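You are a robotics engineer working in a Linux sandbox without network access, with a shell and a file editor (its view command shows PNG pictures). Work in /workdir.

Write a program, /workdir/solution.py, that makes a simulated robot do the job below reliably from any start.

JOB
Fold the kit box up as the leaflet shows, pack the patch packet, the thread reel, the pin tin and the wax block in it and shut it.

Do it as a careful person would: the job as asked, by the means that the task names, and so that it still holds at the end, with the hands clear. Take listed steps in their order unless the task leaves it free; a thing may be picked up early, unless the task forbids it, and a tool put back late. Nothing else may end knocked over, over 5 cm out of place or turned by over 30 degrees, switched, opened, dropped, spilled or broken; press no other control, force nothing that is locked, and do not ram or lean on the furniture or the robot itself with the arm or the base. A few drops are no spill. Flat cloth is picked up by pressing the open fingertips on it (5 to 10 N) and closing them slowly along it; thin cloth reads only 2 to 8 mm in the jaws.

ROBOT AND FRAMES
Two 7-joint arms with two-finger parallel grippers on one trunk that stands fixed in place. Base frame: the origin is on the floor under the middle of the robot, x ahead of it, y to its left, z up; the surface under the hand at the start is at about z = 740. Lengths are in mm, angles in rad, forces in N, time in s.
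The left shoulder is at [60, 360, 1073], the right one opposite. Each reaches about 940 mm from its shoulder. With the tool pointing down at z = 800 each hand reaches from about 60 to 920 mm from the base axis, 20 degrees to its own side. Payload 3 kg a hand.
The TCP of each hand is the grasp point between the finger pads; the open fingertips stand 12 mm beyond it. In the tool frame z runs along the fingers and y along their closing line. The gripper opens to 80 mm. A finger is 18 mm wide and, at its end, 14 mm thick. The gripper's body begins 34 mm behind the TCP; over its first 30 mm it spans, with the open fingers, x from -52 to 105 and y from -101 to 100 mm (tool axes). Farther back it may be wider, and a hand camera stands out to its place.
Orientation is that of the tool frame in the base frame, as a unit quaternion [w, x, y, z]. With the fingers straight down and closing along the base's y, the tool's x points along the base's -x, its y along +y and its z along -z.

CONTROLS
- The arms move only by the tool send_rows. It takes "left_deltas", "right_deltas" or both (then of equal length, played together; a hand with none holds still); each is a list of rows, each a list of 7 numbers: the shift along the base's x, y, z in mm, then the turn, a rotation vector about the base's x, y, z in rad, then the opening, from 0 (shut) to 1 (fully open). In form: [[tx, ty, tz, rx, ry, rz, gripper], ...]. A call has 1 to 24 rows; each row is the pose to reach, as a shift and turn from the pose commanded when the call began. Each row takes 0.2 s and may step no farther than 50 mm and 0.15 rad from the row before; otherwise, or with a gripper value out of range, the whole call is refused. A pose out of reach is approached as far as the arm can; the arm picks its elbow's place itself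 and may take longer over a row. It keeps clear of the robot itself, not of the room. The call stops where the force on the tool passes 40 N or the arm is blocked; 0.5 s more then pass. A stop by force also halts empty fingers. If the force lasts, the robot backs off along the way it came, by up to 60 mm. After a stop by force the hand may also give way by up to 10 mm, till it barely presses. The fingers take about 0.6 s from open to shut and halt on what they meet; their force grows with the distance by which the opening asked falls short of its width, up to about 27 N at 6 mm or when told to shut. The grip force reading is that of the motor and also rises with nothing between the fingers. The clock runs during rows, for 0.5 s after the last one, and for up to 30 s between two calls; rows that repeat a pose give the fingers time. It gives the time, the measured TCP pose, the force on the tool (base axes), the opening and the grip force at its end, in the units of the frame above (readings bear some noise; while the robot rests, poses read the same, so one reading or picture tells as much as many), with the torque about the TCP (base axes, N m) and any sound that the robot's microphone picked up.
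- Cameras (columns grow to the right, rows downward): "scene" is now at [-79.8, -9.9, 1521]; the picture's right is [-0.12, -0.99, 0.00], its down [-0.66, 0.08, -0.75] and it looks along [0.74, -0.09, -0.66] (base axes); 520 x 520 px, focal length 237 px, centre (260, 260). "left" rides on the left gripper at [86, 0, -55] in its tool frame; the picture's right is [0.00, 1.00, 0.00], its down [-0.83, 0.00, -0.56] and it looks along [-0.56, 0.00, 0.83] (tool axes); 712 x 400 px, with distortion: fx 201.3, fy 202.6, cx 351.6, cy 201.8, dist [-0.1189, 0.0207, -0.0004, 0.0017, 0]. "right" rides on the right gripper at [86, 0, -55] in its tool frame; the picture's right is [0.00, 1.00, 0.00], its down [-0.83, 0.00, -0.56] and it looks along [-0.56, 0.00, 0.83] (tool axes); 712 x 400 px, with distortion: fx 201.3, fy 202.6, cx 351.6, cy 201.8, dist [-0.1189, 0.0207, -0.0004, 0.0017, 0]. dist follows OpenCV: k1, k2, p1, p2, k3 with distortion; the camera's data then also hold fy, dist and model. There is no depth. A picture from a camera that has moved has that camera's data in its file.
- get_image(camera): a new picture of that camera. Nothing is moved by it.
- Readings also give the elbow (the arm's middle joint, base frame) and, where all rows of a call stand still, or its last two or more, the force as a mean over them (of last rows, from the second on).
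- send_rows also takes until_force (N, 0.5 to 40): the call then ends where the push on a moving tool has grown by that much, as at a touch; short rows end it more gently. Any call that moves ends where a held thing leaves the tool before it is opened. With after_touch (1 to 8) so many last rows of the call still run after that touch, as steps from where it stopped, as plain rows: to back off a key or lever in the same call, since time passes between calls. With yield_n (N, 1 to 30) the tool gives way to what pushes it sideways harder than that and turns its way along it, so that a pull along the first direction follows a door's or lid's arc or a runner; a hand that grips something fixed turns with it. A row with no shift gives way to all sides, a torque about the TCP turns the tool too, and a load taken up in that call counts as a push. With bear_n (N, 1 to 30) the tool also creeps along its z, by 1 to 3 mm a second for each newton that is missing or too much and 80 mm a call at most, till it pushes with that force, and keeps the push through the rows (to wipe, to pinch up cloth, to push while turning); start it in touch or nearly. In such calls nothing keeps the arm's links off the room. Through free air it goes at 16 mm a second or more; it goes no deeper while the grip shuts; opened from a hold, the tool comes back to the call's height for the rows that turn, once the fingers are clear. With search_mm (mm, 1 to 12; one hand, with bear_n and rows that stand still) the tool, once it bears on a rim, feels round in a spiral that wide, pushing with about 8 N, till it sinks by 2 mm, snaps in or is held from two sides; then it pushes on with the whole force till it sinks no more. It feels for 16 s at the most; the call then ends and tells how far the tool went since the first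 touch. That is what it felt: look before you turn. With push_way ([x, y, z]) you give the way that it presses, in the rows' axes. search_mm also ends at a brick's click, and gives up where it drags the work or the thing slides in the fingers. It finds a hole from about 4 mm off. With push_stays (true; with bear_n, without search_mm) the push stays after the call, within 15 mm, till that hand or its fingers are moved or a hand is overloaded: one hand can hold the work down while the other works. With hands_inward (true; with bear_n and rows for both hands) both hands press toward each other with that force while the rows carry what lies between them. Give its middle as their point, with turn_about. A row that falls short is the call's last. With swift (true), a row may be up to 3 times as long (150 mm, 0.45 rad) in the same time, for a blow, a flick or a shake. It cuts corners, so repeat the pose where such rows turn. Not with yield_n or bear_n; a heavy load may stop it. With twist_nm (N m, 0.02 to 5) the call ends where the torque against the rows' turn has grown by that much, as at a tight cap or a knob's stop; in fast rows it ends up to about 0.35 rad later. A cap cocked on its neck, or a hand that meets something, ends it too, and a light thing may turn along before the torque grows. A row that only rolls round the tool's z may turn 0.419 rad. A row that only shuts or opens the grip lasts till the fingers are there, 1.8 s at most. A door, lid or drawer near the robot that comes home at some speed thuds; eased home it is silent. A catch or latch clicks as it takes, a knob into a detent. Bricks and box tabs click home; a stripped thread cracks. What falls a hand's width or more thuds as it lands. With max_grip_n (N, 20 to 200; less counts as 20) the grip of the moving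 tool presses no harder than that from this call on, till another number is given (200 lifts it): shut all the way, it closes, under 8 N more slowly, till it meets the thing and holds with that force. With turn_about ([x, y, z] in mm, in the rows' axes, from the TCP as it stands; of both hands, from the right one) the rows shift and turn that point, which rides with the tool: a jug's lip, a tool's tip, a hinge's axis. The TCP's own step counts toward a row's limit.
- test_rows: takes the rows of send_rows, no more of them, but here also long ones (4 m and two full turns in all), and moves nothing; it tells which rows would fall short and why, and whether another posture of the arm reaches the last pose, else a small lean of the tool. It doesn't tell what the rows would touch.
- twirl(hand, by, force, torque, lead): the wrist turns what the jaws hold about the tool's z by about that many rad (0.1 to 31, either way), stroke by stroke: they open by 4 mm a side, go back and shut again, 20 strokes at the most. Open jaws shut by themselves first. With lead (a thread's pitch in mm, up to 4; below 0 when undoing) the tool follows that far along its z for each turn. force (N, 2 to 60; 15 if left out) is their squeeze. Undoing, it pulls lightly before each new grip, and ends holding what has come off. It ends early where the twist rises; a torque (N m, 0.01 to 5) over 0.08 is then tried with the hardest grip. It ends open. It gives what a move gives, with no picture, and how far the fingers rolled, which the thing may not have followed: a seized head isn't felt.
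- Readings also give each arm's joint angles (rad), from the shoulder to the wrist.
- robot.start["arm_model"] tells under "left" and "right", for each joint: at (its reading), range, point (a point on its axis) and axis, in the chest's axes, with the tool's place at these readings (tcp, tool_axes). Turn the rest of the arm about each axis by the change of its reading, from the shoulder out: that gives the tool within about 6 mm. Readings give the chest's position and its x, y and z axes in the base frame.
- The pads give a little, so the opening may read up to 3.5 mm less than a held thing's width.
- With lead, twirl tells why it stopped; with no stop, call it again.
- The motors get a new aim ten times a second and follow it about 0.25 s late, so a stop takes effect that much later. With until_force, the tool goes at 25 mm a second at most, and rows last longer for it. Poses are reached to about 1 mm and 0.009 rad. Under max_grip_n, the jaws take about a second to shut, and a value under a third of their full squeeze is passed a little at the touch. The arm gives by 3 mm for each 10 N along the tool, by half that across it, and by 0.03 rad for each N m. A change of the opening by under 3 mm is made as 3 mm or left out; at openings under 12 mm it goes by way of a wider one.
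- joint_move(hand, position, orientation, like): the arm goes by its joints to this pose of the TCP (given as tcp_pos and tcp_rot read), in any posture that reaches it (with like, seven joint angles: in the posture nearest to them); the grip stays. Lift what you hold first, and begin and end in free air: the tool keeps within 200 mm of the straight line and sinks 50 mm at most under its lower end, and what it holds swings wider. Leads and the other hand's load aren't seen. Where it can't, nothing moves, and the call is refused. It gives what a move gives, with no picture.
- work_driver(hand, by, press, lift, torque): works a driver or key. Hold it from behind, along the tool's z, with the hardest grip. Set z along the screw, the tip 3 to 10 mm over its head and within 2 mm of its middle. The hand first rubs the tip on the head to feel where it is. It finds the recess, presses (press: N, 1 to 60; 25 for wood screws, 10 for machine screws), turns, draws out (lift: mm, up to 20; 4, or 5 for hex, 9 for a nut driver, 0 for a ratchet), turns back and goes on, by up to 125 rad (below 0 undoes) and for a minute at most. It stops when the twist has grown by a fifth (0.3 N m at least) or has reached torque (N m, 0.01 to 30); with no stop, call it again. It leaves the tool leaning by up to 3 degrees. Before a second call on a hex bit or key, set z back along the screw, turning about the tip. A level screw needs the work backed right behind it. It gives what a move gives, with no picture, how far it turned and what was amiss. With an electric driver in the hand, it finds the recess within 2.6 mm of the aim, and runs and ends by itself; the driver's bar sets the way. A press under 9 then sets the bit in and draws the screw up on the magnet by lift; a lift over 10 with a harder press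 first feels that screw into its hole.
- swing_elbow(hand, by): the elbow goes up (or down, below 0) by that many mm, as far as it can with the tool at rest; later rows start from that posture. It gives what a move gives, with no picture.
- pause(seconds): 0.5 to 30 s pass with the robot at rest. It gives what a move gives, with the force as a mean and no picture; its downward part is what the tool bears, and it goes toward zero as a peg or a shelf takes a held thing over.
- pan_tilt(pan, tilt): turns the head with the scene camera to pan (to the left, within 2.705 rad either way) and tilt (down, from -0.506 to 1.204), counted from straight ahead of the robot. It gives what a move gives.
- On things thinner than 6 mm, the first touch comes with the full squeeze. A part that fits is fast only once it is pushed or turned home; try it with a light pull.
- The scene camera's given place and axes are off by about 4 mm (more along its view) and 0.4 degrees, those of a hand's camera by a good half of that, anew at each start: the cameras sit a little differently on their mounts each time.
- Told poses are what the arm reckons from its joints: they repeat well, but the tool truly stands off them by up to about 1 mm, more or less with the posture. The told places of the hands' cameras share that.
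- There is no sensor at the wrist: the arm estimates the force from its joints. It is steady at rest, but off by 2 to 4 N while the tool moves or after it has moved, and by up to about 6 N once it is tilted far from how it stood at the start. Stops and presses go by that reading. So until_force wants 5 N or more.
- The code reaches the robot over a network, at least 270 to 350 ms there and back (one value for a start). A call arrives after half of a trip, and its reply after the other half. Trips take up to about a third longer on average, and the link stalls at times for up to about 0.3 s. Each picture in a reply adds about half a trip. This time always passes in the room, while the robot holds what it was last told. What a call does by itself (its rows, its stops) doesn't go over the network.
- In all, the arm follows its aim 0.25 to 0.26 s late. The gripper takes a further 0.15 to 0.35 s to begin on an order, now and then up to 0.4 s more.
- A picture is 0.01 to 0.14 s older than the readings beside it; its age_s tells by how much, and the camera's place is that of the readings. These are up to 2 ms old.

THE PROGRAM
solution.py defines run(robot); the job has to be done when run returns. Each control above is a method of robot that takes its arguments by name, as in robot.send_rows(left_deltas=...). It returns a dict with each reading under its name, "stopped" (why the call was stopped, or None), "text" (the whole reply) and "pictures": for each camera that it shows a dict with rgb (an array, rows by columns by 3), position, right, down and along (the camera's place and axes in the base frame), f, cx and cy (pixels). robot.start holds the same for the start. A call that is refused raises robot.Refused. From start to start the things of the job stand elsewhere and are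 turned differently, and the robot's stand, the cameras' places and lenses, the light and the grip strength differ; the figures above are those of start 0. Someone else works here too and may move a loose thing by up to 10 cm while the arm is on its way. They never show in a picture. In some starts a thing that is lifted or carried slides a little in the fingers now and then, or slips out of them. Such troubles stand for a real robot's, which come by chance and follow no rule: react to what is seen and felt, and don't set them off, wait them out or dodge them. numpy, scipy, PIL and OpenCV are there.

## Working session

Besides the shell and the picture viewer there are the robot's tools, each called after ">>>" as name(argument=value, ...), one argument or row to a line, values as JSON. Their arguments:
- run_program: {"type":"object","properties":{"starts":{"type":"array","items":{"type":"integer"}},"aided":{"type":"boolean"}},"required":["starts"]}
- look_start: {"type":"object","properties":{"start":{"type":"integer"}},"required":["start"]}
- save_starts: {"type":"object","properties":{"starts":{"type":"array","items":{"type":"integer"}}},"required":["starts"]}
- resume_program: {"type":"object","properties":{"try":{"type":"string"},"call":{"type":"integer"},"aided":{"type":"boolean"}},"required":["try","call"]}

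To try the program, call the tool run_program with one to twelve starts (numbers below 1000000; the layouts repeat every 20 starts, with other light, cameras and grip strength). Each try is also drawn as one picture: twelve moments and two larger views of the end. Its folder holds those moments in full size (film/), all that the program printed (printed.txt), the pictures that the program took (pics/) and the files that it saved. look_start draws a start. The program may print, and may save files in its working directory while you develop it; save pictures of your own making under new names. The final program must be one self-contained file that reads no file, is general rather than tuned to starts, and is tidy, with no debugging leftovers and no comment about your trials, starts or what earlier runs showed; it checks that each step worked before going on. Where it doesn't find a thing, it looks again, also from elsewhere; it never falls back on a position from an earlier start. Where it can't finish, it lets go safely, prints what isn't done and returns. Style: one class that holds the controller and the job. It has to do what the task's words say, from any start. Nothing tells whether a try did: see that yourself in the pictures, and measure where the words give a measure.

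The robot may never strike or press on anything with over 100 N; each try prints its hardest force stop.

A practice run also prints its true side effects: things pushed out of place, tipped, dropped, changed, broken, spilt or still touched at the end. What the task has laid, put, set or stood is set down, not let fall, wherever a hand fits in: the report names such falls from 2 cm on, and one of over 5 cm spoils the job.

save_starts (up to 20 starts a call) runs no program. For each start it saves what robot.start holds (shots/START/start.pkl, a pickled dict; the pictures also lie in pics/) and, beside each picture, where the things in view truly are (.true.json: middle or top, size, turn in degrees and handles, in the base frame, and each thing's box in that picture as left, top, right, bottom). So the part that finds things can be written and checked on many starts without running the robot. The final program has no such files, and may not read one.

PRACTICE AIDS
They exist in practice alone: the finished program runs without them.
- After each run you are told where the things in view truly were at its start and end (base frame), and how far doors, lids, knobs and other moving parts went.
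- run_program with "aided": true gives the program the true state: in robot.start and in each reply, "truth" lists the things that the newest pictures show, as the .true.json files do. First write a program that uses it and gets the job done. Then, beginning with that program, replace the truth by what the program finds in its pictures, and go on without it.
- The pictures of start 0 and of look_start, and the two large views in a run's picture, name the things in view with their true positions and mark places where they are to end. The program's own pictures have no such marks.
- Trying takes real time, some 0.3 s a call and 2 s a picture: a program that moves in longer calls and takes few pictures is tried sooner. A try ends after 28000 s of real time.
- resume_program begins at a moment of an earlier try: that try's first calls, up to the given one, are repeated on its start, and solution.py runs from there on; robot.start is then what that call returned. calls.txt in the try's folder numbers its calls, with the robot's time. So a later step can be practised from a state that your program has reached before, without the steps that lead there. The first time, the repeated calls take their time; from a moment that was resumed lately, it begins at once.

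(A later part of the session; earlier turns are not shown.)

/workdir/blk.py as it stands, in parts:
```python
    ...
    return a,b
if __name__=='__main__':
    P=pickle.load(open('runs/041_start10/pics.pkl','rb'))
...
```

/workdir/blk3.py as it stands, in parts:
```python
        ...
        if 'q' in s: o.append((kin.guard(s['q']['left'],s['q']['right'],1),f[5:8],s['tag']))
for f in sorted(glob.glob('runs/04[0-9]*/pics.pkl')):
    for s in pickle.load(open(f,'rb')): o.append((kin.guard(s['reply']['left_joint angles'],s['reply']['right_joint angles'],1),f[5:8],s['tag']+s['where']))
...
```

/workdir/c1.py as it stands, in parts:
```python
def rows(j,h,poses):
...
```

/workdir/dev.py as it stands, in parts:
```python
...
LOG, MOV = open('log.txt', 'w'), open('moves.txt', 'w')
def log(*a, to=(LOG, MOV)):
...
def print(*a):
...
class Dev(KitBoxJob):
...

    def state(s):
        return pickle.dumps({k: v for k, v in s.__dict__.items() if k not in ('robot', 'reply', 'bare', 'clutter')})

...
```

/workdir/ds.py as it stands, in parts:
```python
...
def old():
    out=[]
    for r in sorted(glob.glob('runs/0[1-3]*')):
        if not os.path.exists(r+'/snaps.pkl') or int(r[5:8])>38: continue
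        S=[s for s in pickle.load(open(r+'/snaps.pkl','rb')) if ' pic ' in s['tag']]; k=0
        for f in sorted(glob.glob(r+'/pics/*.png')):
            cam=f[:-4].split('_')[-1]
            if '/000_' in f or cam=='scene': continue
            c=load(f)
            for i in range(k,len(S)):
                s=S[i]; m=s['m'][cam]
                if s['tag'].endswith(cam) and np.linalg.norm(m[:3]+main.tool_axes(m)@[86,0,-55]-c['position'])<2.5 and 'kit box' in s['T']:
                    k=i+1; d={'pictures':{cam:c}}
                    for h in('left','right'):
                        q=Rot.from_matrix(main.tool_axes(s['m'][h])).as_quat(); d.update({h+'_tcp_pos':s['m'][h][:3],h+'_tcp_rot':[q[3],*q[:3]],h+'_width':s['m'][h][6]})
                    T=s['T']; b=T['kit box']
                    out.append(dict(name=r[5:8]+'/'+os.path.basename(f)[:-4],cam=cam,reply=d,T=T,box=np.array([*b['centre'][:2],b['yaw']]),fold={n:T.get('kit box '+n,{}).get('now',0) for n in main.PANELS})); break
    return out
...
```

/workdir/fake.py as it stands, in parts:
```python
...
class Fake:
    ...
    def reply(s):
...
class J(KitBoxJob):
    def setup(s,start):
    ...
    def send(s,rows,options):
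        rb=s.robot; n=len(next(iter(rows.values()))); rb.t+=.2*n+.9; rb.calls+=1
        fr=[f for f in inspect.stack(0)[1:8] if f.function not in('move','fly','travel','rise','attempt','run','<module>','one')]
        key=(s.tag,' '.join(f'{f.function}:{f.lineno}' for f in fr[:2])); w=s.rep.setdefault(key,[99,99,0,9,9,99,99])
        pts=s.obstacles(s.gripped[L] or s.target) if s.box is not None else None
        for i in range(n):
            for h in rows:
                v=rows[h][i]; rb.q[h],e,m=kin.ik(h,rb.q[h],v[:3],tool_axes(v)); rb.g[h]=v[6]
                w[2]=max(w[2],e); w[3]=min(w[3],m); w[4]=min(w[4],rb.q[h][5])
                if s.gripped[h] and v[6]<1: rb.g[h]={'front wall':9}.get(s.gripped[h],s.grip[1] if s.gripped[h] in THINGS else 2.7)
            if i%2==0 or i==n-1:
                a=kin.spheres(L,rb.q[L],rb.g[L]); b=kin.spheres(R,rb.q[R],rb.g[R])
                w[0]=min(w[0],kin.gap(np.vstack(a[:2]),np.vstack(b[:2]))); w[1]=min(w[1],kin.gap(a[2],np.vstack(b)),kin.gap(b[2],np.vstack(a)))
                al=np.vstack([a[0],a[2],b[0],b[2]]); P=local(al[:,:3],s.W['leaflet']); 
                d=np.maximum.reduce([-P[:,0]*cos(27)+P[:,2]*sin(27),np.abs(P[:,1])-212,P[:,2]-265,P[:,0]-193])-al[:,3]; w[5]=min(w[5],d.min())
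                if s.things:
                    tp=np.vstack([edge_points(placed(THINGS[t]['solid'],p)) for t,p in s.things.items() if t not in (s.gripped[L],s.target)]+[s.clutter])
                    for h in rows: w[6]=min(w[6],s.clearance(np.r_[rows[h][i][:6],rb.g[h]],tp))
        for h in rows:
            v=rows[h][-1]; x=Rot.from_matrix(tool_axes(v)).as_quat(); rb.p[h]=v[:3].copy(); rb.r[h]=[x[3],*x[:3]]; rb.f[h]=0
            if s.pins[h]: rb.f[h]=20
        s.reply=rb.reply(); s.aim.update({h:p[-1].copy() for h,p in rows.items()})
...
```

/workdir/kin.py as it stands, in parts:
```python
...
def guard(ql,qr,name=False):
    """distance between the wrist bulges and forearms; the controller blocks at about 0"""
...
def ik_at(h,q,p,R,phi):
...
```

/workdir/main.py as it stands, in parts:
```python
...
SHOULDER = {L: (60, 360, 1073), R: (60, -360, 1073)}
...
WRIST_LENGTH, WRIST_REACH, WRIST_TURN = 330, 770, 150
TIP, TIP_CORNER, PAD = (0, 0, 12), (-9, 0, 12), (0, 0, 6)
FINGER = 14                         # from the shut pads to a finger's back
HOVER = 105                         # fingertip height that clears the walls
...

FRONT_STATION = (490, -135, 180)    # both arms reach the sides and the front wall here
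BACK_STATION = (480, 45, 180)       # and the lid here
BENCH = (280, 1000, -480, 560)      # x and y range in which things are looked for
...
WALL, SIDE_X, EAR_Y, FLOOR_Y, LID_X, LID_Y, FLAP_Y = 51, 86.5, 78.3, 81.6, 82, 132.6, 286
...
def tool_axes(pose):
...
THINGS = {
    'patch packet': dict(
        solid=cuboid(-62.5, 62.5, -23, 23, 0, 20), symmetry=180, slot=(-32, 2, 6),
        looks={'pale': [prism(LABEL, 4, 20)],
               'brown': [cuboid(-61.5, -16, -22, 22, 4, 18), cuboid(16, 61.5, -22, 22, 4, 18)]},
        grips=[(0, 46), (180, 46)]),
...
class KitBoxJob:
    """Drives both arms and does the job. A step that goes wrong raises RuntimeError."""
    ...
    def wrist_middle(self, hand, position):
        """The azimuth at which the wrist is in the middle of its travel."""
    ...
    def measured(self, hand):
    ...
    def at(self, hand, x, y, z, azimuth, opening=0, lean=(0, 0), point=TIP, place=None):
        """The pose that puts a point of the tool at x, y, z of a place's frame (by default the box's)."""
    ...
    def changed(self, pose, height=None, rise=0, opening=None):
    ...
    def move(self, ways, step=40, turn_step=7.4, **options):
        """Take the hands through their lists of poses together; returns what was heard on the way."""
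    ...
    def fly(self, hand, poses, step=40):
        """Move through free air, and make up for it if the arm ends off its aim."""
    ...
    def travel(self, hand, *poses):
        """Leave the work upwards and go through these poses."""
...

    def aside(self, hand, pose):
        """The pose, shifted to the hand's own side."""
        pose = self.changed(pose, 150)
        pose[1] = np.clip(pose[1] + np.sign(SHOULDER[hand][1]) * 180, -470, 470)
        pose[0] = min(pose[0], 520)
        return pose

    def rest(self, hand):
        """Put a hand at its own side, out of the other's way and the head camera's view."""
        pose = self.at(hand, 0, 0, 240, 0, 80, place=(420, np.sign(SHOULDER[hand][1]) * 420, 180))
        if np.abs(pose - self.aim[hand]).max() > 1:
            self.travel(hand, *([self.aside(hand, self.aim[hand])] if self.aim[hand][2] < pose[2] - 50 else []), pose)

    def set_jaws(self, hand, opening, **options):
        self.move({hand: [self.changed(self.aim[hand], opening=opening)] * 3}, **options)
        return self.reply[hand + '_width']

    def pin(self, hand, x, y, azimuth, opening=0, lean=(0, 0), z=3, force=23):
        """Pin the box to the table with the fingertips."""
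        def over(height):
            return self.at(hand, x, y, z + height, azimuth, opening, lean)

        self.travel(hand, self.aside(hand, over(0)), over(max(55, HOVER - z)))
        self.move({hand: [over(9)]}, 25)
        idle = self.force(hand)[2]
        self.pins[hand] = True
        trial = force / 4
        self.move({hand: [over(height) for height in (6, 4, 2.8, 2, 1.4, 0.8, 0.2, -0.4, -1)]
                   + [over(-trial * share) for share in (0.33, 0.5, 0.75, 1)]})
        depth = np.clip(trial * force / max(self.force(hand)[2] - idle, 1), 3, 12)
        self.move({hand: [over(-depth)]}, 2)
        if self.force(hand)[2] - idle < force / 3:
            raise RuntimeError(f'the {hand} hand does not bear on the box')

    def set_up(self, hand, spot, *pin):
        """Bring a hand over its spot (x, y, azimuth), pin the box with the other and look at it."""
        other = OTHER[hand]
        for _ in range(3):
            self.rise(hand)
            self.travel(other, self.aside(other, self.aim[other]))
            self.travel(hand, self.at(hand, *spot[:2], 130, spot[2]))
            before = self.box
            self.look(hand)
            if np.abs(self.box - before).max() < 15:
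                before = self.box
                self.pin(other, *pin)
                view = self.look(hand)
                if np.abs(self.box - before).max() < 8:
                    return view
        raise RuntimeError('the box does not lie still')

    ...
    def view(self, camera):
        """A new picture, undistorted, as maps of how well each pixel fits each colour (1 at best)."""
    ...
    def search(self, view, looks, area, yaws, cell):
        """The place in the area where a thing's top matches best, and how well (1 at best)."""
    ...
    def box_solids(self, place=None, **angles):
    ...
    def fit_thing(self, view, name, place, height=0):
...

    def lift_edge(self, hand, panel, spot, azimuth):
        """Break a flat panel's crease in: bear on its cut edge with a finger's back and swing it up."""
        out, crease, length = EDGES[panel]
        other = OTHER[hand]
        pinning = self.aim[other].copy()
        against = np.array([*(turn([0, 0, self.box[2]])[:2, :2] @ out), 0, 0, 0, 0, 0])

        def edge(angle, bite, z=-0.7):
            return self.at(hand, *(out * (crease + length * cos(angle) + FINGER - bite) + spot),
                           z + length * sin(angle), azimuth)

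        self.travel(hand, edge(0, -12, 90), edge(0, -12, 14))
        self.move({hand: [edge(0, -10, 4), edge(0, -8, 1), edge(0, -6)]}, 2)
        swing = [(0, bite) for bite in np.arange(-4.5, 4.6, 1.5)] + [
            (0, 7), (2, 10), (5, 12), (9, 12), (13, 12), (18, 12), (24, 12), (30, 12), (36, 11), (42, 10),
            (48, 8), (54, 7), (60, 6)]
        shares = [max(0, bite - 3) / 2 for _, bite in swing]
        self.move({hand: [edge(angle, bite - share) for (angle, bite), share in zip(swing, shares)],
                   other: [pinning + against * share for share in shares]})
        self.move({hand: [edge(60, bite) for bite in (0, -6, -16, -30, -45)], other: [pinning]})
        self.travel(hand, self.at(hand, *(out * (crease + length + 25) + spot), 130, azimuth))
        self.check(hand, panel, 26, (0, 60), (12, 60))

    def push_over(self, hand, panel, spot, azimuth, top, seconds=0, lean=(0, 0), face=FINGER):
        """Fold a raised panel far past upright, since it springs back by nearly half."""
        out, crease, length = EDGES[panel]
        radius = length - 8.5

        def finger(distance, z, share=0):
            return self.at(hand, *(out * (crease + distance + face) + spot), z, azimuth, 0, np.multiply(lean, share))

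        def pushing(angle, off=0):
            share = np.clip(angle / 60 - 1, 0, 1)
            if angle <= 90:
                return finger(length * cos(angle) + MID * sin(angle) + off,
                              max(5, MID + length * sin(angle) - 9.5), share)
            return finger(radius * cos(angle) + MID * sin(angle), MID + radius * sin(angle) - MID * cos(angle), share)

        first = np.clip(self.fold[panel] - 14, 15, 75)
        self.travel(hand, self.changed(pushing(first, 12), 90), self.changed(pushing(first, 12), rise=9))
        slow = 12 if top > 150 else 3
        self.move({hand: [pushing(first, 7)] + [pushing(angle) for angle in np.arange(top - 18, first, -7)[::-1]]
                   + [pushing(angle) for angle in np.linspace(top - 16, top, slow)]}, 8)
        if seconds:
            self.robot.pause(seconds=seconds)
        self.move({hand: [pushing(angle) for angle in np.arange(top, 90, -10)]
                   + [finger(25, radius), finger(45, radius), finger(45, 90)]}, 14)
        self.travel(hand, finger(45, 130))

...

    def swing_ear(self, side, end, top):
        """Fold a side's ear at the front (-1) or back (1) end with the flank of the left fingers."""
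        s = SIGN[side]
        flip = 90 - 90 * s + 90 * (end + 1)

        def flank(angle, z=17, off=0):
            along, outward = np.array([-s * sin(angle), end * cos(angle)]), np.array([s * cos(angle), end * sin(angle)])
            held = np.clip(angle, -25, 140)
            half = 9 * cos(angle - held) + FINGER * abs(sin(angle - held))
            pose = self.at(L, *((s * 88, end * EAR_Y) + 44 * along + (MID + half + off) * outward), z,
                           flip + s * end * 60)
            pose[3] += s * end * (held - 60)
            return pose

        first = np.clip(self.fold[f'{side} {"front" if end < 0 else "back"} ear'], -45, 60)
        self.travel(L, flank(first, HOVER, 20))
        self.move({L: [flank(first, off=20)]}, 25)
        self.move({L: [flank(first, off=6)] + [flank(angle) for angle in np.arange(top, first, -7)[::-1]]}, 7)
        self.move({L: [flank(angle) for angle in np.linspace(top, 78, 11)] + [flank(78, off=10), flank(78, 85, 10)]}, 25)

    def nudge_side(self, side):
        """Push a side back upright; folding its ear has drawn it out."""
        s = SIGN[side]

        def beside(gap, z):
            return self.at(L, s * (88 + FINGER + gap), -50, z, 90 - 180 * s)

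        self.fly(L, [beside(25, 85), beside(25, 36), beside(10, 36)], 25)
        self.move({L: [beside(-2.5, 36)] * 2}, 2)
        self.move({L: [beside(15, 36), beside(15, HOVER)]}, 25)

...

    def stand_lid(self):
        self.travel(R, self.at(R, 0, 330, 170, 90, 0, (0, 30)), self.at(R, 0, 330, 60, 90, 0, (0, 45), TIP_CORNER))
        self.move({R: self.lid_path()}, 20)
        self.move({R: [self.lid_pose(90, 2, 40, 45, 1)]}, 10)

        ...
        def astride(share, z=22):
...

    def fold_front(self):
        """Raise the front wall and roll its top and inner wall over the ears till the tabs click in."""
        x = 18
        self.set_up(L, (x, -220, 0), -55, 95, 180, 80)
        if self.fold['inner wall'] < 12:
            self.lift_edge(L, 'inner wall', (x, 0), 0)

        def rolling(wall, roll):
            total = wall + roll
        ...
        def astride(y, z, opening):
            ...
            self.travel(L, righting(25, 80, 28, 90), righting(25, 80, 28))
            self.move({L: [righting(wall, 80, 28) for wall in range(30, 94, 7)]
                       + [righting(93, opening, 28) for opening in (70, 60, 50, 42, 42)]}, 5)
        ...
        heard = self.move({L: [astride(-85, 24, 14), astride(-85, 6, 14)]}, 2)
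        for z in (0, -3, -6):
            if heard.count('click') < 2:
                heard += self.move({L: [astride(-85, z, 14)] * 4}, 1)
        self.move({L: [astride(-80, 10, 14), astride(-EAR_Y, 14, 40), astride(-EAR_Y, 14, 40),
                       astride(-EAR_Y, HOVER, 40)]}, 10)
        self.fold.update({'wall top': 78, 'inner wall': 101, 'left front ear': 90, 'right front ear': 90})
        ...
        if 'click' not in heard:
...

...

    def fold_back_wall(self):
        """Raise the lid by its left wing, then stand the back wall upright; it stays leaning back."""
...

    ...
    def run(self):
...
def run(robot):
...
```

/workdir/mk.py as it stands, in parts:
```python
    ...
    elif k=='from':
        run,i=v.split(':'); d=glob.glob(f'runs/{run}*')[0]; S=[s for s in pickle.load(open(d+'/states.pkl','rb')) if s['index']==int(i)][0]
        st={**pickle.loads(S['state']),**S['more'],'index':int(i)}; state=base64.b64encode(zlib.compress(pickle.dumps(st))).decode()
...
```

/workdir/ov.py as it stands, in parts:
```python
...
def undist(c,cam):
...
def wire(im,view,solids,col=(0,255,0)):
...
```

```bash
cd /workdir && cat > sw.py <<'E'
import sys,numpy as np,kin,fake,inspect
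from main import *
class K(fake.J):
    ops={}
    def send(s,rows,options):
        fr=[f.function for f in inspect.stack(0)[1:8] if f.function not in('move','fly','travel','rise','attempt','run','<module>','one')]
        n=len(next(iter(rows.values())))
        for i in range(n):
            P={h:rows[h][i] if h in rows else s.aim[h] for h in(L,R)}
            if any(s.pins.values()) or s.tag.startswith('shut'): s.ops.setdefault((s.tag,fr[0] if fr[0] in('lift_edge','push_over','swing_ear','nudge_side','stand_lid') else ''),[]).append(P)
        rb=s.robot
        for h in rows:
            v=rows[h][-1]; x=Rotation.from_matrix(tool_axes(v)).as_quat(); rb.p[h]=v[:3].copy(); rb.r[h]=[x[3],*x[:3]]; rb.f[h]=20 if s.pins[h] else 0; rb.g[h]=v[6]
            if s.gripped[h] and v[6]<1: rb.g[h]={'front wall':9}.get(s.gripped[h],s.grip[1] if s.gripped[h] in THINGS else 2.7)
        s.reply=rb.reply(); s.aim.update({h:p[-1].copy() for h,p in rows.items()})
def ops(start):
    rb=fake.Fake(start); j=K(rb); j.ops={}; j.setup(start); j.note=''; j.run(); return j.ops
Q0={L:[-.2,.6,.6,2.2,-.5,.7,-.5],R:[-.2,.6,.6,2.2,-.5,.7,-.5]}
def track(h,poses,phi):
    q=Q0[h]; o=[]; 
    for v in poses:
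        q,e,m=kin.ik_at(h,q,v[:3],tool_axes(v),phi)
        if e>1:
            for q7 in(-3,-1.5,0,1.5):
                q,e,m=kin.ik_at(h,Q0[h][:6]+[q7],v[:3],tool_axes(v),phi)
                if e<1: break
        o.append((q,e,m))
    return o
def table(P,PL=(0,30,60),PR=(-20,0,20,40,60)):
    P=P[::max(1,len(P)//9)]+P[-1:]
    A={f:track(L,[p[L] for p in P],f) for f in PL}; B={f:track(R,[p[R] for p in P],f) for f in PR}
    g=[[round(min(kin.guard(a[0],b[0]) for a,b in zip(A[f],B[k]))) for k in PR] for f in PL]
    lim=lambda T:' '.join('%.2f%s'%(min(t[2] for t in T[f]),'!' if max(t[1] for t in T[f])>1 else '') for f in T).replace('0.','.')
    return f"{str(g).replace(',','')} limL {lim(A)} limR {lim(B)}"
if __name__=='__main__':
    for k,P in ops(int(sys.argv[1])).items():
        if k[1] or k[0].split()[0] in('fold_front','shut','fold_back_wall'): print(*k,table(P))
E
OMP_NUM_THREADS=1 python3 sw.py 10
```

```text
The box is packed and shut.
turn_box  lift_edge [[-41 -1 48 72 76] [-41 -1 48 72 76] [-41 -1 48 72 76]] limL .65 .71 .53 limR .86 1.02 .92 .72 .47
turn_box  push_over [[0 51 101 103 103] [0 54 103 103 103] [0 54 102 102 103]] limL .66 .72 .55 limR .71 .91 .96 .77 .50
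fold_side left lift_edge [[-9 -9 -9 -9 -9] [-4 26 26 26 26] [8 45 45 45 45]] limL .68 .57 .32 limR .60 .51 .60 .64 .57
fold_side left push_over [[-46 19 50 50 50] [0 80 88 88 88] [19 89 89 89 89]] limL .73 .61 .35 limR .61 .52 .61 .65 .57
fold_side right push_over [[-30 9 89 89 89] [-30 9 89 89 89] [-30 9 89 89 89]] limL .71 .77 .51 limR .61 .52 .61 .65 .57
fold_ear left -1 swing_ear [[7 50 125 125 125] [24 104 125 125 125] [24 111 125 125 125]] limL .68 .77 .44 limR .58 .48 .58 .61 .58
fold_ear left -1 nudge_side [[-6 62 108 108 108] [36 105 139 139 139] [56 127 139 139 139]] limL .88 .74 .42 limR .58 .48 .58 .61 .58
fold_ear right -1 swing_ear [[5 59 125 125 125] [5 59 125 125 125] [5 59 125 125 125]] limL .62 .02 .00 limR .58 .48 .58 .61 .58
fold_ear right -1 nudge_side [[4 48 136 139 139] [4 48 136 139 139] [4 48 136 139 139]] limL .77 .83 .55 limR .58 .48 .58 .61 .58
fold_front   [[-39 19 82 82 82] [-39 19 82 82 82] [-39 19 82 82 82]] limL .62 .68 .50 limR .15 .69 .75 .80 .54
fold_front  lift_edge [[61 119 179 179 179] [62 119 179 179 179] [61 119 179 179 179]] limL .62 .68 .54 limR .15 .70 .77 .81 .54
fold_ear right 1 swing_ear [[11 6 122 122 122] [11 6 122 122 122] [11 6 122 122 122]] limL .62 .69 .53 limR .59 .52 .54 .59 .57
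fold_ear left 1 swing_ear [[-9 -3 113 113 113] [22 48 122 122 122] [22 48 122 122 122]] limL .88 .58 .41 limR .59 .52 .54 .59 .57
fold_wing left lift_edge [[-32 1 1 1 1] [-32 32 32 32 32] [-22 49 49 49 49]] limL .58 .48 .28 limR .37 .39 .51 .52 .51
fold_wing left push_over [[-72 -59 44 44 44] [-43 -29 72 72 72] [-27 -11 72 72 72]] limL .62 .52 .29 limR .59 .53 .52 .59 .57
fold_wing right lift_edge [[-25 -8 3 27 41] [-25 -8 3 27 41] [-25 -8 3 27 41]] limL .93 .86 .48 limR .24 .66 .73 .78 .55
fold_wing right push_over [[-41 -26 40 72 72] [-41 -26 40 72 72] [-41 -26 40 72 72]] limL .91 .83 .46 limR .59 .53 .52 .59 .57
fold_flap  lift_edge [[5 15 74 96 104] [5 64 104 104 104] [5 64 104 104 104]] limL .85 .80 .45 limR .00 .47 .51 .56 .57
fold_flap  push_over [[-6 -12 48 74 74] [-6 10 74 74 74] [-6 10 74 74 74]] limL .85 .80 .46 limR .43 .38 .43 .47 .50
fold_back_wall   [[94 133 147 146 146] [90 128 158 158 158] [190 226 229 228 228]] limL .60 .53 .55 limR .48 .44 .00 .25 .37
fold_back_wall  stand_lid [[178 178 178 184 222] [180 181 180 181 223] [263 263 263 263 263]] limL .62 .54 .55 limR .47 .44 .39 .39 .44
shut   [[60 68 137 150 150] [60 65 137 162 162] [139 144 179 179 179]] limL .43 .42 .47 limR .30 .28 .00 .05 .21
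shut  stand_lid [[178 179 178 184 220] [180 181 180 181 221] [263 263 263 263 263]] limL .62 .54 .55 limR .00 -.11 .40 .40 .44
```

```bash
cd /workdir && cat > sw2.py <<'E'
import numpy as np,kin
from main import *
from sw import track,Q0
np.set_printoptions(precision=2,suppress=True,linewidth=200)
j=KitBoxJob.__new__(KitBoxJob)
for x,y in ((420,-420),(500,-420),(450,-470),(520,-300),(480,-150),(400,-250),(520,-470),(600,-100),(480,50)):
  for az in (270,180,90):
    p=j.at(R,0,0,150,az,place=(x,y,0)); T={f:track(R,[p],f)[0] for f in range(-40,91,10)}
    o=[]
    for like in ([-.6,.8,.9,2.2,-.9,.8],[-.7,.8,1.,2.3,-.9,.8],[-.6,1,1,2.2,-1,1]):
        b=np.arctan2(y+360,x-60); lk=np.array(like)+[b-.4,0,0,0,0,0]
        q7=T[40][0][6]
        o.append(min(T,key=lambda f:np.linalg.norm(T[f][0]-np.r_[lk,q7])+T[f][1]))
    if az==180 or 1: print(x,y,az,T[50][0],'%.2f'%T[50][2],'bearing %.2f'%b,o)
E
OMP_NUM_THREADS=1 python3 sw2.py
```

```text
420 -420 270 [ 1.09 -0.88 -1.41  2.73 -1.12  1.01 -0.96] 0.30 bearing -0.17 [0, 0, 0]
420 -420 180 [ 1.09 -0.88 -1.41  2.73 -1.12  1.    0.61] 0.30 bearing -0.17 [-10, -10, -10]
420 -420 90 [ 1.06 -0.75 -1.38  2.75 -1.03  0.9   2.13] 0.00 bearing -0.17 [-10, -10, -10]
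500 -420 270 [ 1.41 -0.87 -1.58  2.49 -1.1   1.02 -0.95] 0.55 bearing -0.14 [0, 0, 0]
500 -420 180 [ 1.41 -0.87 -1.58  2.49 -1.1   1.02  0.62] 0.55 bearing -0.14 [0, 0, 0]
500 -420 90 [ 1.41 -0.73 -1.6   2.5  -1.    0.91  2.13] 0.00 bearing -0.14 [0, -10, -10]
450 -470 270 [ 1.13 -0.87 -1.5   2.61 -1.12  1.01 -1.08] 0.43 bearing -0.27 [-10, -10, -10]
450 -470 180 [ 1.13 -0.87 -1.5   2.61 -1.12  1.01  0.49] 0.43 bearing -0.27 [-10, -10, -10]
450 -470 90 [ 1.13 -0.87 -1.5   2.61 -1.12  1.01  2.06] 0.01 bearing -0.27 [-10, -10, -10]
520 -300 270 [-1.4   0.87  1.52  2.43 -1.1   1.03 -0.7 ] 0.61 bearing 0.13 [40, 40, 40]
520 -300 180 [-1.4   0.87  1.52  2.43 -1.1   1.03  0.87] 0.61 bearing 0.13 [40, 40, 40]
520 -300 90 [-1.34  0.39  1.42  2.48 -0.63  0.69  2.15] 0.00 bearing 0.13 [30, 30, 30]
480 -150 270 [-1.05  0.87  1.51  2.41 -1.09  1.03 -0.37] 0.63 bearing 0.46 [40, 40, 50]
480 -150 180 [-1.05  0.86  1.5   2.41 -1.08  1.02  1.19] 0.63 bearing 0.46 [50, 50, 50]
480 -150 90 [-0.27  0.08  0.72  2.5  -0.09  0.59  2.1 ] -0.01 bearing 0.46 [10, 10, 10]
400 -250 270 [ 1.54 -0.88 -1.39  2.76 -1.12  1.   -0.48] 0.28 bearing 0.31 [-10, -10, -10]
400 -250 180 [ 1.54 -0.88 -1.39  2.76 -1.12  1.    1.09] 0.28 bearing 0.31 [-10, -10, -10]
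400 -250 90 [ 0.89 -0.29 -0.65  2.85 -0.33  0.55  2.12] 0.00 bearing 0.31 [-10, -10, -10]
520 -470 270 [-1.74  0.87  1.5   2.4  -1.09  1.04 -1.07] 0.64 bearing -0.23 [40, 40, 50]
520 -470 180 [-1.74  0.87  1.5   2.4  -1.09  1.04  0.5 ] 0.64 bearing -0.23 [50, 50, 50]
520 -470 90 [-1.74  0.87  1.5   2.4  -1.09  1.04  2.07] 0.00 bearing -0.23 [40, 40, 50]
600 -100 270 [-0.65  0.92  1.26  1.96 -1.02  1.1  -0.51] 0.80 bearing 0.45 [30, 40, 40]
600 -100 180 [-0.65  0.93  1.27  1.95 -1.02  1.11  1.07] 0.80 bearing 0.45 [40, 40, 40]
600 -100 90 [ 0.2   0.38  0.26  2.03 -0.14  0.74  2.11] 0.00 bearing 0.45 [10, 10, 10]
480 50 270 [-0.37  0.92  1.29  2.   -1.03  1.1  -0.16] 0.81 bearing 0.77 [30, 40, 40]
480 50 180 [-0.36  0.91  1.28  2.   -1.02  1.09  1.4 ] 0.68 bearing 0.77 [30, 30, 50]
480 50 90 [ 1.35  0.41 -0.6   2.07  0.33  0.75  2.12] 0.00 bearing 0.77 [-10, -10, -10]
```

```bash
cd /workdir && python3 - <<'E'
s=open('main.py').read()
s=s.replace("""TIP, TIP_CORNER, PAD =""","""ELBOW_OUT = (-1.45, 0.87, 1.45, 2.35, -1.08, 1.03)      # joint angles for a hand straight ahead of its shoulder
TIP, TIP_CORNER, PAD =""")
old=s[s.index("    def aside(self"):s.index("    def set_jaws(self")]
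new='''    def aside(self, hand, pose):
        """The pose, shifted to the hand's own side."""
        pose = self.changed(pose, 150)
        pose[1] = np.clip(pose[1] + np.sign(SHOULDER[hand][1]) * 180, -470, 470)
        pose[0] = np.clip(pose[0], 460, 520)
        return pose

    def elbow_out(self, hand):
        """How far the elbow is swung from the top to the arm's own side, in degrees."""
        x, y, _ = self.aim[hand][:3] - SHOULDER[hand]
        elbow = np.subtract(self.reply[hand + '_elbow'], SHOULDER[hand])
        out = np.sign(SHOULDER[hand][1]) * (x * elbow[1] - y * elbow[0]) / np.hypot(x, y)
        return np.degrees(np.arctan2(out, elbow[2]))

    def stand_by(self, hand, pose):
        """Wait beside a pose with the elbow out, which keeps the two wrists apart."""
        pose, side = self.aside(hand, pose), np.sign(SHOULDER[hand][1])
        self.travel(hand, pose)
        if self.elbow_out(hand) < 35:
            x, y, _ = pose[:3] - SHOULDER[hand]
            like = [*ELBOW_OUT, float(side * np.radians(pose[3] - self.wrist_middle(hand, pose)))]
            like[0] -= float(side * np.arctan2(y, x))
            orientation = np.roll(Rotation.from_matrix(tool_axes(pose)).as_quat(), 1)
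            self.reply = self.robot.joint_move(hand=hand, position=pose[:3].tolist(),
                                               orientation=orientation.tolist(), like=like)

    def rest(self, hand):
        """Put a hand at its own side, out of the other's way and the head camera's view."""
        pose = self.at(hand, 0, 0, 240, 0, 80, place=(450, np.sign(SHOULDER[hand][1]) * 430, 180))
        if np.abs(pose - self.aim[hand]).max() > 1:
            self.travel(hand, *([self.aside(hand, self.aim[hand])] if self.aim[hand][2] < pose[2] - 50 else []), pose)

'''
s=s.replace(old,new)
s=s.replace("""        self.travel(hand, self.aside(hand, over(0)), over(max(55, HOVER - z)))
""","""        self.stand_by(hand, over(0))
        self.fly(hand, [over(max(55, HOVER - z))])
""")
s=s.replace("""            self.travel(other, self.aside(other, self.aim[other]))
            self.travel(hand, self.at(hand, *spot[:2], 130, spot[2]))
""","""            self.travel(other, self.aside(other, self.aim[other]))
            over = self.at(hand, *spot[:2], 130, spot[2])
            self.travel(hand, over)
            if self.elbow_out(hand) < 22:
                self.stand_by(hand, over)
                self.fly(hand, [over])
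""")
old=s[s.index("        for z in (0, -3, -6):"):s.index("        self.move({L: [astride(-80, 10, 14)")]
new='''        for z in (-1, -3, -5):
            # The palm presses the wall's top; a squeeze brings the tabs over their slots.
            for y, opening in ((-85, 14), (-80, 0)):
                if heard.count('click') < 2:
                    heard += self.move({L: [astride(y, z, opening)] * 4}, 2, max_grip_n=20)
'''
s=s.replace(old,new)
s=s.replace("""        self.move({L: [astride(-80, 10, 14), astride(-EAR_Y, 14, 40), astride(-EAR_Y, 14, 40),
                       astride(-EAR_Y, HOVER, 40)]}, 10)""","""        self.set_jaws(L, 14)
        self.move({L: [astride(-80, 10, 14), astride(-EAR_Y, 14, 40), astride(-EAR_Y, 14, 40),
                       astride(-EAR_Y, HOVER, 40)]}, 10)""")
open('main.py','w').write(s)
s=open('dev.py').read()
s=s.replace("""    def state(s):""","""    def stand_by(s, hand, pose):
        t = s.robot.t
        super().stand_by(hand, pose)
        log('  stand_by', hand, f'{s.robot.t - t:.1f}s elbow {s.elbow_out(hand):.0f}', np.array(s.reply[hand + '_joint angles']), (s.measured(hand) - s.aim[hand])[:6], s.reply['stopped'] or '', to=[MOV])

    def pin(s, hand, *a, **k):
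        super().pin(hand, *a, **k)
        log(f'  elb {s.elbow_out(L):.0f}/{s.elbow_out(R):.0f}')

    def state(s):""")
open('dev.py','w').write(s)
E
python3 mk.py trust from=041:13
```

```text
resume 041_start10 call ['319', '706.2', 's', 'send_rows'] fold_wing left 706.2
```

>>> resume_program(
  try="041_start10",
  call=319,
  aided=true,
)

```text
start 10: the program ran to its end; ended at 1256 s after 271 calls; force stops 0; side effects: none; picture: runs/043_start10/film.png
truly, at the start (base frame, mm): kit box middle [600.0, -53.0, 741.0], turned 161.0 degrees; patch packet middle [672.0, 293.0, 750.0], turned 21.0 degrees; kit box inside top [599.0, -55.0, 743.0], turned 161.0 degrees; thread reel middle [442.0, 164.0, 754.0], turned -60.0 degrees; pin tin middle [540.0, 354.0, 749.0], turned -16.0 degrees; wax block middle [595.0, 202.0, 749.0], turned -26.0 degrees; kit box left back ear middle [671.0, -191.0, 741.0], turned to 0.0 degrees (shut 90.0, open 0.0); kit box back wall middle [565.0, -155.0, 741.0], turned to -0.0 degrees (shut 90.0, open 0.0); kit box left lid wing middle [627.0, -287.0, 741.0], turned to 0.0 degrees (shut 90.0, open 0.0); kit box left side middle [706.0, -90.0, 741.0], turned to 0.0 degrees (shut 90.0, open 0.0); kit box lid middle [532.0, -251.0, 741.0], turned to 0.0 degrees (shut 90.0, open 0.0); kit box right front ear middle [529.0, 85.0, 741.0], turned to -0.0 degrees (shut 90.0, open 0.0); kit box right back ear middle [459.0, -118.0, 741.0], turned to 0.0 degrees (shut 90.0, open 0.0); box leaflet middle [894.0, -45.0, 873.0], turned -88.0 degrees; kit box right lid wing middle [435.0, -221.0, 741.0], turned to 0.0 degrees (shut 90.0, open 0.0); kit box left front ear middle [741.0, 12.0, 741.0], turned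 to -0.0 degrees (shut 90.0, open 0.0)
truly, at the end (base frame, mm): kit box middle [476.0, 47.0, 741.0], turned -179.0 degrees; folded teal t-shirt middle [444.0, 586.0, 791.0], turned -90.0 degrees; folded teal t-shirt middle [446.0, 592.0, 771.0], turned -89.0 degrees; folded teal t-shirt middle [434.0, 586.0, 750.0], turned -91.0 degrees; cone dish middle [528.0, -558.0, 745.0], turned -90.0 degrees; felt pad middle [618.0, -558.0, 746.0], turned -90.0 degrees; cone dish middle [508.0, -643.0, 745.0], turned -90.0 degrees; mast middle [718.0, -568.0, 851.0], turned -90.0 degrees; felt pad middle [603.0, -638.0, 746.0], turned -90.0 degrees; mast middle [718.0, -618.0, 851.0], turned -90.0 degrees; kit box wall top middle [474.0, 125.0, 793.0], turned to 84.7 degrees (shut 90.0, open 0.0); kit box front wall middle [473.0, 129.0, 767.0], turned to 89.5 degrees (shut 90.0, open 0.0); kit box inner wall middle [474.0, 121.0, 768.0], turned to 94.5 degrees (shut 90.0, open 0.0); cone dish middle [508.0, -728.0, 745.0], turned -90.0 degrees; felt pad middle [608.0, -718.0, 746.0], turned -90.0 degrees; rod block middle [718.0, -668.0, 758.0], turned -90.0 degrees
truly, parts that move: kit box left back ear turns from 90 (shut) to 0 (open) degrees: 0 at the start, 0 to 91.3 on the way, 89.6 at the end; kit box back wall turns from 90 (shut) to 0 (open) degrees: -0 at the start, -0.3 to 90.5 on the way, 87.7 at the end; kit box left lid wing turns from 90 (shut) to 0 (open) degrees: 0 at the start, 0 to 172 on the way, 90.7 at the end; kit box left side turns from 90 (shut) to 0 (open) degrees: 0 at the start, 0 to 89.6 on the way, 89.6 at the end; kit box lid turns from 90 (shut) to 0 (open) degrees: 0 at the start, -0.8 to 93.5 on the way, 93.5 at the end; kit box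 right front ear turns from 90 (shut) to 0 (open) degrees: -0 at the start, -0 to 89.6 on the way, 89.6 at the end; kit box right back ear turns from 90 (shut) to 0 (open) degrees: 0 at the start, 0 to 92.4 on the way, 89.8 at the end; kit box right lid wing turns from 90 (shut) to 0 (open) degrees: 0 at the start, 0 to 172 on the way, 100.9 at the end
```

```bash
cd /workdir; ./G; grep stand_by $(ls -d runs/* | tail -1)/moves.txt | grep elbow
```

```text
#13 t=706 fold_wing left ; elb 46/51 ; p2 left lid wing seen 30 true 27.0 ; elb 46/73 ; p5 left lid wing seen 102 true 101.2 ; [473 46 -178] LLW101 LBE91 RBE92 LS89
#14 t=787 fold_wing right ; elb 39/80 ; p8 right lid wing seen 25 true 27.2 ; elb 39/72 ; p11 right lid wing seen 102 true 101.1 ; [476 47 -179] RLW101 LLW101 RBE92 LBE91 RS89 LS89
#15 t=866 fold_flap ; elb 57/66 ; p14 lid flap seen 28 true 28.6 ; elb 56/56 ; p17 box [-2.2 0.4 0.2] 1.00 ; p17 lid flap seen 56 true 71.6 ; [476 47 -178] RLW101 RBE92 LLW101 LBE91 LF72 RS89 LS89 IW94
#16 t=934 fold_back_wall ; elb 66/68 ; p19 back wall seen 41 true 41.2 ; [475 46 -179] LLW91 LS89 LBE91 LF72 WT85 BW41 IW94 FW90 RBE92
#17 t=1007 pack patch packet ; p21 thread reel [507.3 546.9 -1.3] [66.3 327.9 -1.3] ; p21 wax block [678.3 178.3 -4.4] [-2.7 0.3 26.6] ; p24 box [-0.8 0.4 0.7] 0.38 NOFIT ; pat[-31.9 6.6 13 ] y90 t0
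#18 t=1055 pack thread reel ; p28 wax block [679.4 178.7 -6.2] [-1.6 0.7 24.8] ; p31 box [-0.3 1.2 0.7] 0.24 NOFIT ; pat[-31.9 6.6 13 ] y90 t0 thr[33 54.4 17 ] y89 t0
#19 t=1096 pack pin tin ; p35 wax block [679.8 178.6 35.9] [-1.2 0.6 6.9] ; pat[-31.9 6.6 13 ] y90 t0 thr[33 54.4 17 ] y89 t0 pin[32.1 3.4 12 ] y90 t0
#20 t=1136 pack wax block ; p42 wax block [680.2 178 -6.4] [-0.8 -0 24.6] ; pat[-31.9 6.6 13 ] y90 t0 thr[33 54.4 17 ] y89 t0 pin[32.1 3.4 12 ] y90 t0 wax[32.2 -47.6 12 ] y119 t0
#21 t=1178 shut ; elb 56/64 ; p50 lid seen 88 true 93.5 ; [476 47 -179] WT85 FW90 IW94 LF86 L94 RLW101 RS90 LLW91 LS90
#22 t=1251 rest right
#23 t=1251 rest left
!! The box is packed and shut.
stand_by right 6.3s elbow 47 [-1.9 0.8 1.7 2.7 -1.1 0.9 0.6] [-0.2 -0.2 0.3 -0 -0.1 0 ]
stand_by right 4.3s elbow 65 [-1.9 1.1 1.6 2.5 -1.1 1.1 -1.1] [-0.1 -0 0.3 0.1 -0.1 -0.1]
stand_by right 4.6s elbow 69 [-1.6 1.2 1.6 2.3 -1.2 1.5 -2.5] [-0.4 0.6 -0.2 0.2 0.1 -0.1]
stand_by right 4.4s elbow 65 [-1.9 1.1 1.6 2.5 -1.1 1.1 -1.1] [0.3 0.3 0.5 -0.1 -0.1 -0.1]
stand_by left 2.1s elbow 40 [-0.9 0.7 1.4 2.4 -0.8 0.6 -0.4] [0.4 -0.6 0.3 0 0.1 -0.1]
stand_by left 1.8s elbow 39 [-0.9 0.6 1.4 2.5 -0.8 0.6 -0.4] [0.4 0.6 -0.3 0 0.1 0 ]
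stand_by left 3.0s elbow 68 [-1.8 1.1 1.4 2.6 -0.8 0.8 -1.2] [0.9 -0 0.3 -0.1 0.4 0.1]
stand_by left 2.7s elbow 53 [-1.8 0.9 1.5 2.7 -0.4 0.6 -1.4] [0.4 -0.8 -0.4 -0.5 -0.1 0.1]
```

View /workdir/runs/043_start10/film.png

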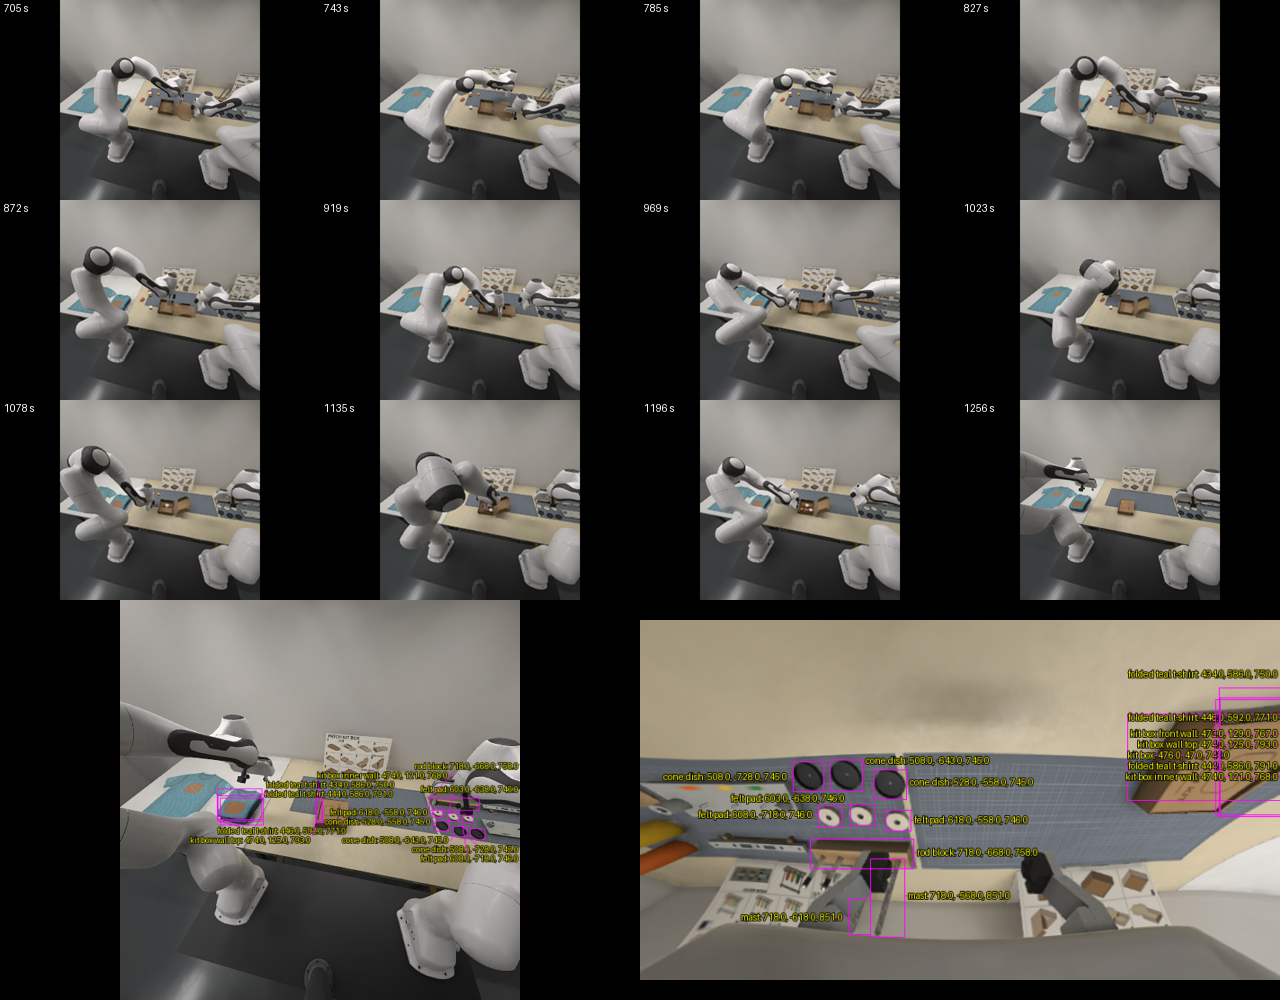

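```bash
cd /workdir && cat > pv.py <<'E'
"""pv.py run picks [cols] [scale] [w]: program's pictures (undistorted) with the believed model; also a loader"""
import sys,glob,pickle,json,numpy as np,cv2,ov,ds
from main import *
def load(run):
    d=glob.glob(f'runs/{run}*')[0]; P=pickle.load(open(d+'/pics.pkl','rb')); fs=[f for f in sorted(glob.glob(d+'/pics/*.png'),key=lambda f:int(f.split('/')[-1].split('_')[0])) if '/000_' not in f]
    meta=[json.load(open(f[:-4]+'.json')) for f in fs]; k=0
    for p in P:
        for i in range(k,len(fs)):
            if fs[i].endswith(p['cam']+'.png') and np.allclose(meta[i]['position'],p['position'],atol=.06): p['file']=fs[i]; k=i+1; break
        p['run']=d[5:8]
    return P
def job(p,cls=KitBoxJob):
    c=ds.load(p['file']); j=cls(ds.Rb({**p['reply'],'pictures':{p['cam']:c}})); j.__dict__.update(pickle.loads(p['state'])); return j,c
def tbox(p): t=p['T']['kit box']; return np.array([*t['centre'][:2],t['yaw']])
if __name__=='__main__':
    a=sys.argv; P=load(a[1]); cols=int(a[3]) if len(a)>3 else 3; sc=float(a[4]) if len(a)>4 else .55; ims=[]
    for i in map(int,a[2].split(',')):
        p=P[i]; j,c=job(p); v=j.view(p['cam']); im=cv2.convertScaleAbs(ov.undist(c,p['cam']),alpha=1.25)
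        if len(a)>5: ov.wire(im,v,j.box_solids())
        im=cv2.resize(im[:560,130:970] if p['cam']!='scene' else np.pad(im[110:670],((0,0),(30,30),(0,0))),None,fx=sc,fy=sc,interpolation=cv2.INTER_AREA); cv2.putText(im,f"{i} {p['tag']}",(5,14),0,.45,(0,0,255),1); ims.append(im)
    while len(ims)%cols: ims.append(ims[0]*0)
    cv2.imwrite('v/a.png',np.vstack([np.hstack(ims[i:i+cols]) for i in range(0,len(ims),cols)]))
E
python3 pv.py 043 17,19,21,24,25,26,31,32,39,46,47,50 3 .55
```

```text
(no output)
```

View /workdir/v/a.png

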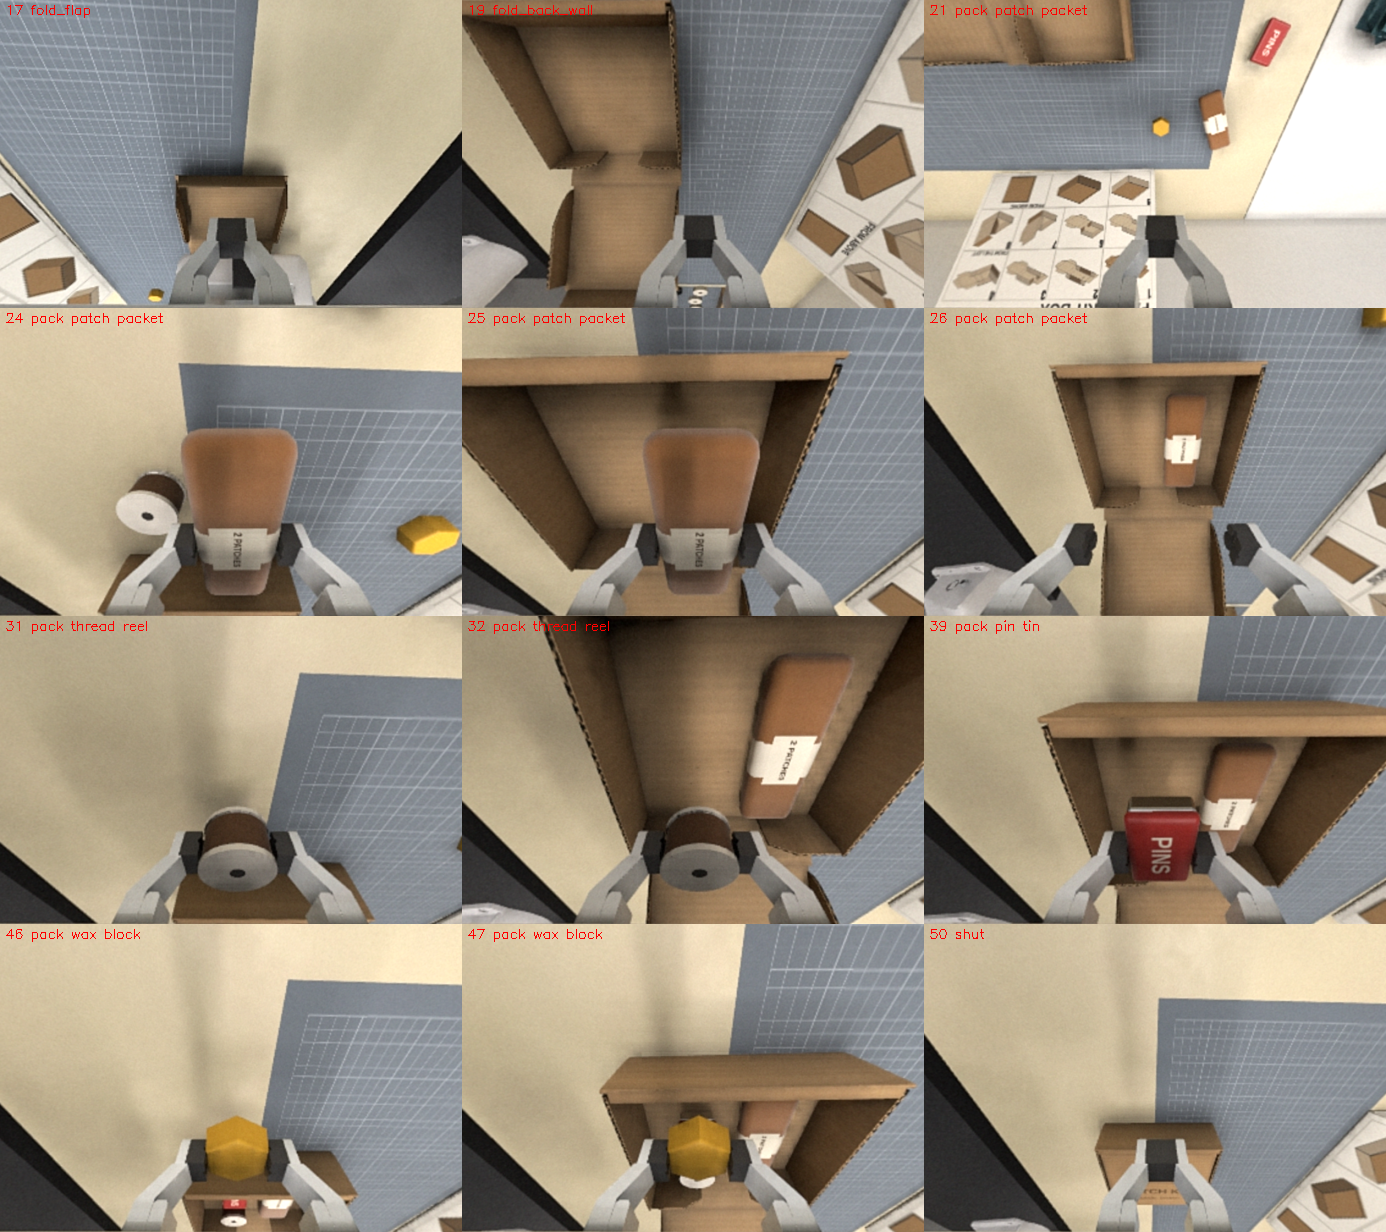

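```bash
cd /workdir && cat > t1.py <<'E'
import pv,numpy as np,cv2,ov
from main import *
np.set_printoptions(precision=2,suppress=True,linewidth=200)
P=pv.load('043'); ims=[]
for i in (20,21,27):
    j,c=pv.job(P[i]); v=j.view(L)
    for area in (BENCH,(400,480,180,260)):
        pl,m=j.search(v,THINGS['thread reel']['looks'],area,[0],3); print(i,pl,m,j.fit_thing(v,'thread reel',pl))
    im=ov.undist(c,L); ims.append(np.vstack([im[:480,100:1050],cv2.cvtColor((np.clip(v['pale'][:480,100:1050],-1,1)*127+128).astype('u1'),cv2.COLOR_GRAY2BGR)]))
cv2.imwrite('v/a.png',cv2.resize(np.hstack(ims[:2]),None,fx=.7,fy=.7,interpolation=cv2.INTER_AREA))
E
python3 t1.py; grep -A3 "p21" runs/043*/moves.txt | head -20 | cut -c1-120
```

```text
20 [664. 288.   0.] 0.5346633 (array([665.42, 285.69,  -0.04]), np.float64(0.6666666666666666))
20 [442. 219.   0.] 0.352493 (array([441.25, 216.75,  -0.58]), np.float64(0.4722222222222222))
21 [670. 288.   0.] 0.68272567 (array([671.13, 286.51,  -0.14]), np.float64(0.6388888888888888))
21 [400. 180.   0.] 0.0 (array([400., 180.,   0.]), np.float64(0.0))
27 [505.  42.   0.] 0.8720542 (array([503.48,  41.4 ,  -0.29]), np.float64(0.4166666666666667))
27 [442. 219.   0.] 0.49052885 (array([441.97, 217.22,  -0.92]), np.float64(0.5555555555555556))
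p21 patch packet fit [1.8 0.4 1 ] 0.69
p21 patch packet fit [1.7 0.3 0.7] 0.66
p21 patch packet fit [3.3 -0.5 8.6] 0.29
p21 patch packet [673.8 293.4 22 ] [1.8 0.4 1 ]
p21 thread reel fit [66.3 327.9 -1.3] 0.41
p21 thread reel fit [66.3 327.9 -1.3] 0.41
p21 thread reel fit [66.3 327.9 -1.3] 0.41
p21 thread reel [507.3 546.9 -1.3] [66.3 327.9 -1.3]
p21 pin tin fit [-2.5 -1.1 -0.7] 0.98
p21 pin tin fit [-2.5 -1.1 -1.1] 0.98
p21 pin tin fit [-2.5 -1.1 -0.4] 0.98
p21 pin tin [537.5 352.9 163.3] [-2.5 -1.1 -0.7]
p21 wax block fit [-2.7 0.3 26.6] 1.00
p21 wax block fit [-2.5 0.5 6.2] 1.00
p21 wax block fit [-2.5 -0.1 -3.1] 1.00
p21 wax block [678.3 178.3 -4.4] [-2.7 0.3 26.6]
1023.2 pick:786<pack:892 l[-202.3 -244.4 91.2] e[0.8 -0.5 -0.3] F[1 -2 -2] w63.8 | [475 46 -179] WT85 LF72 FW90 IW94 LS8
p22 patch packet fit [0.7 0.3 0.3] 0.47
p22 patch packet fit [0.7 -0.1 -6.8] 0.18
```

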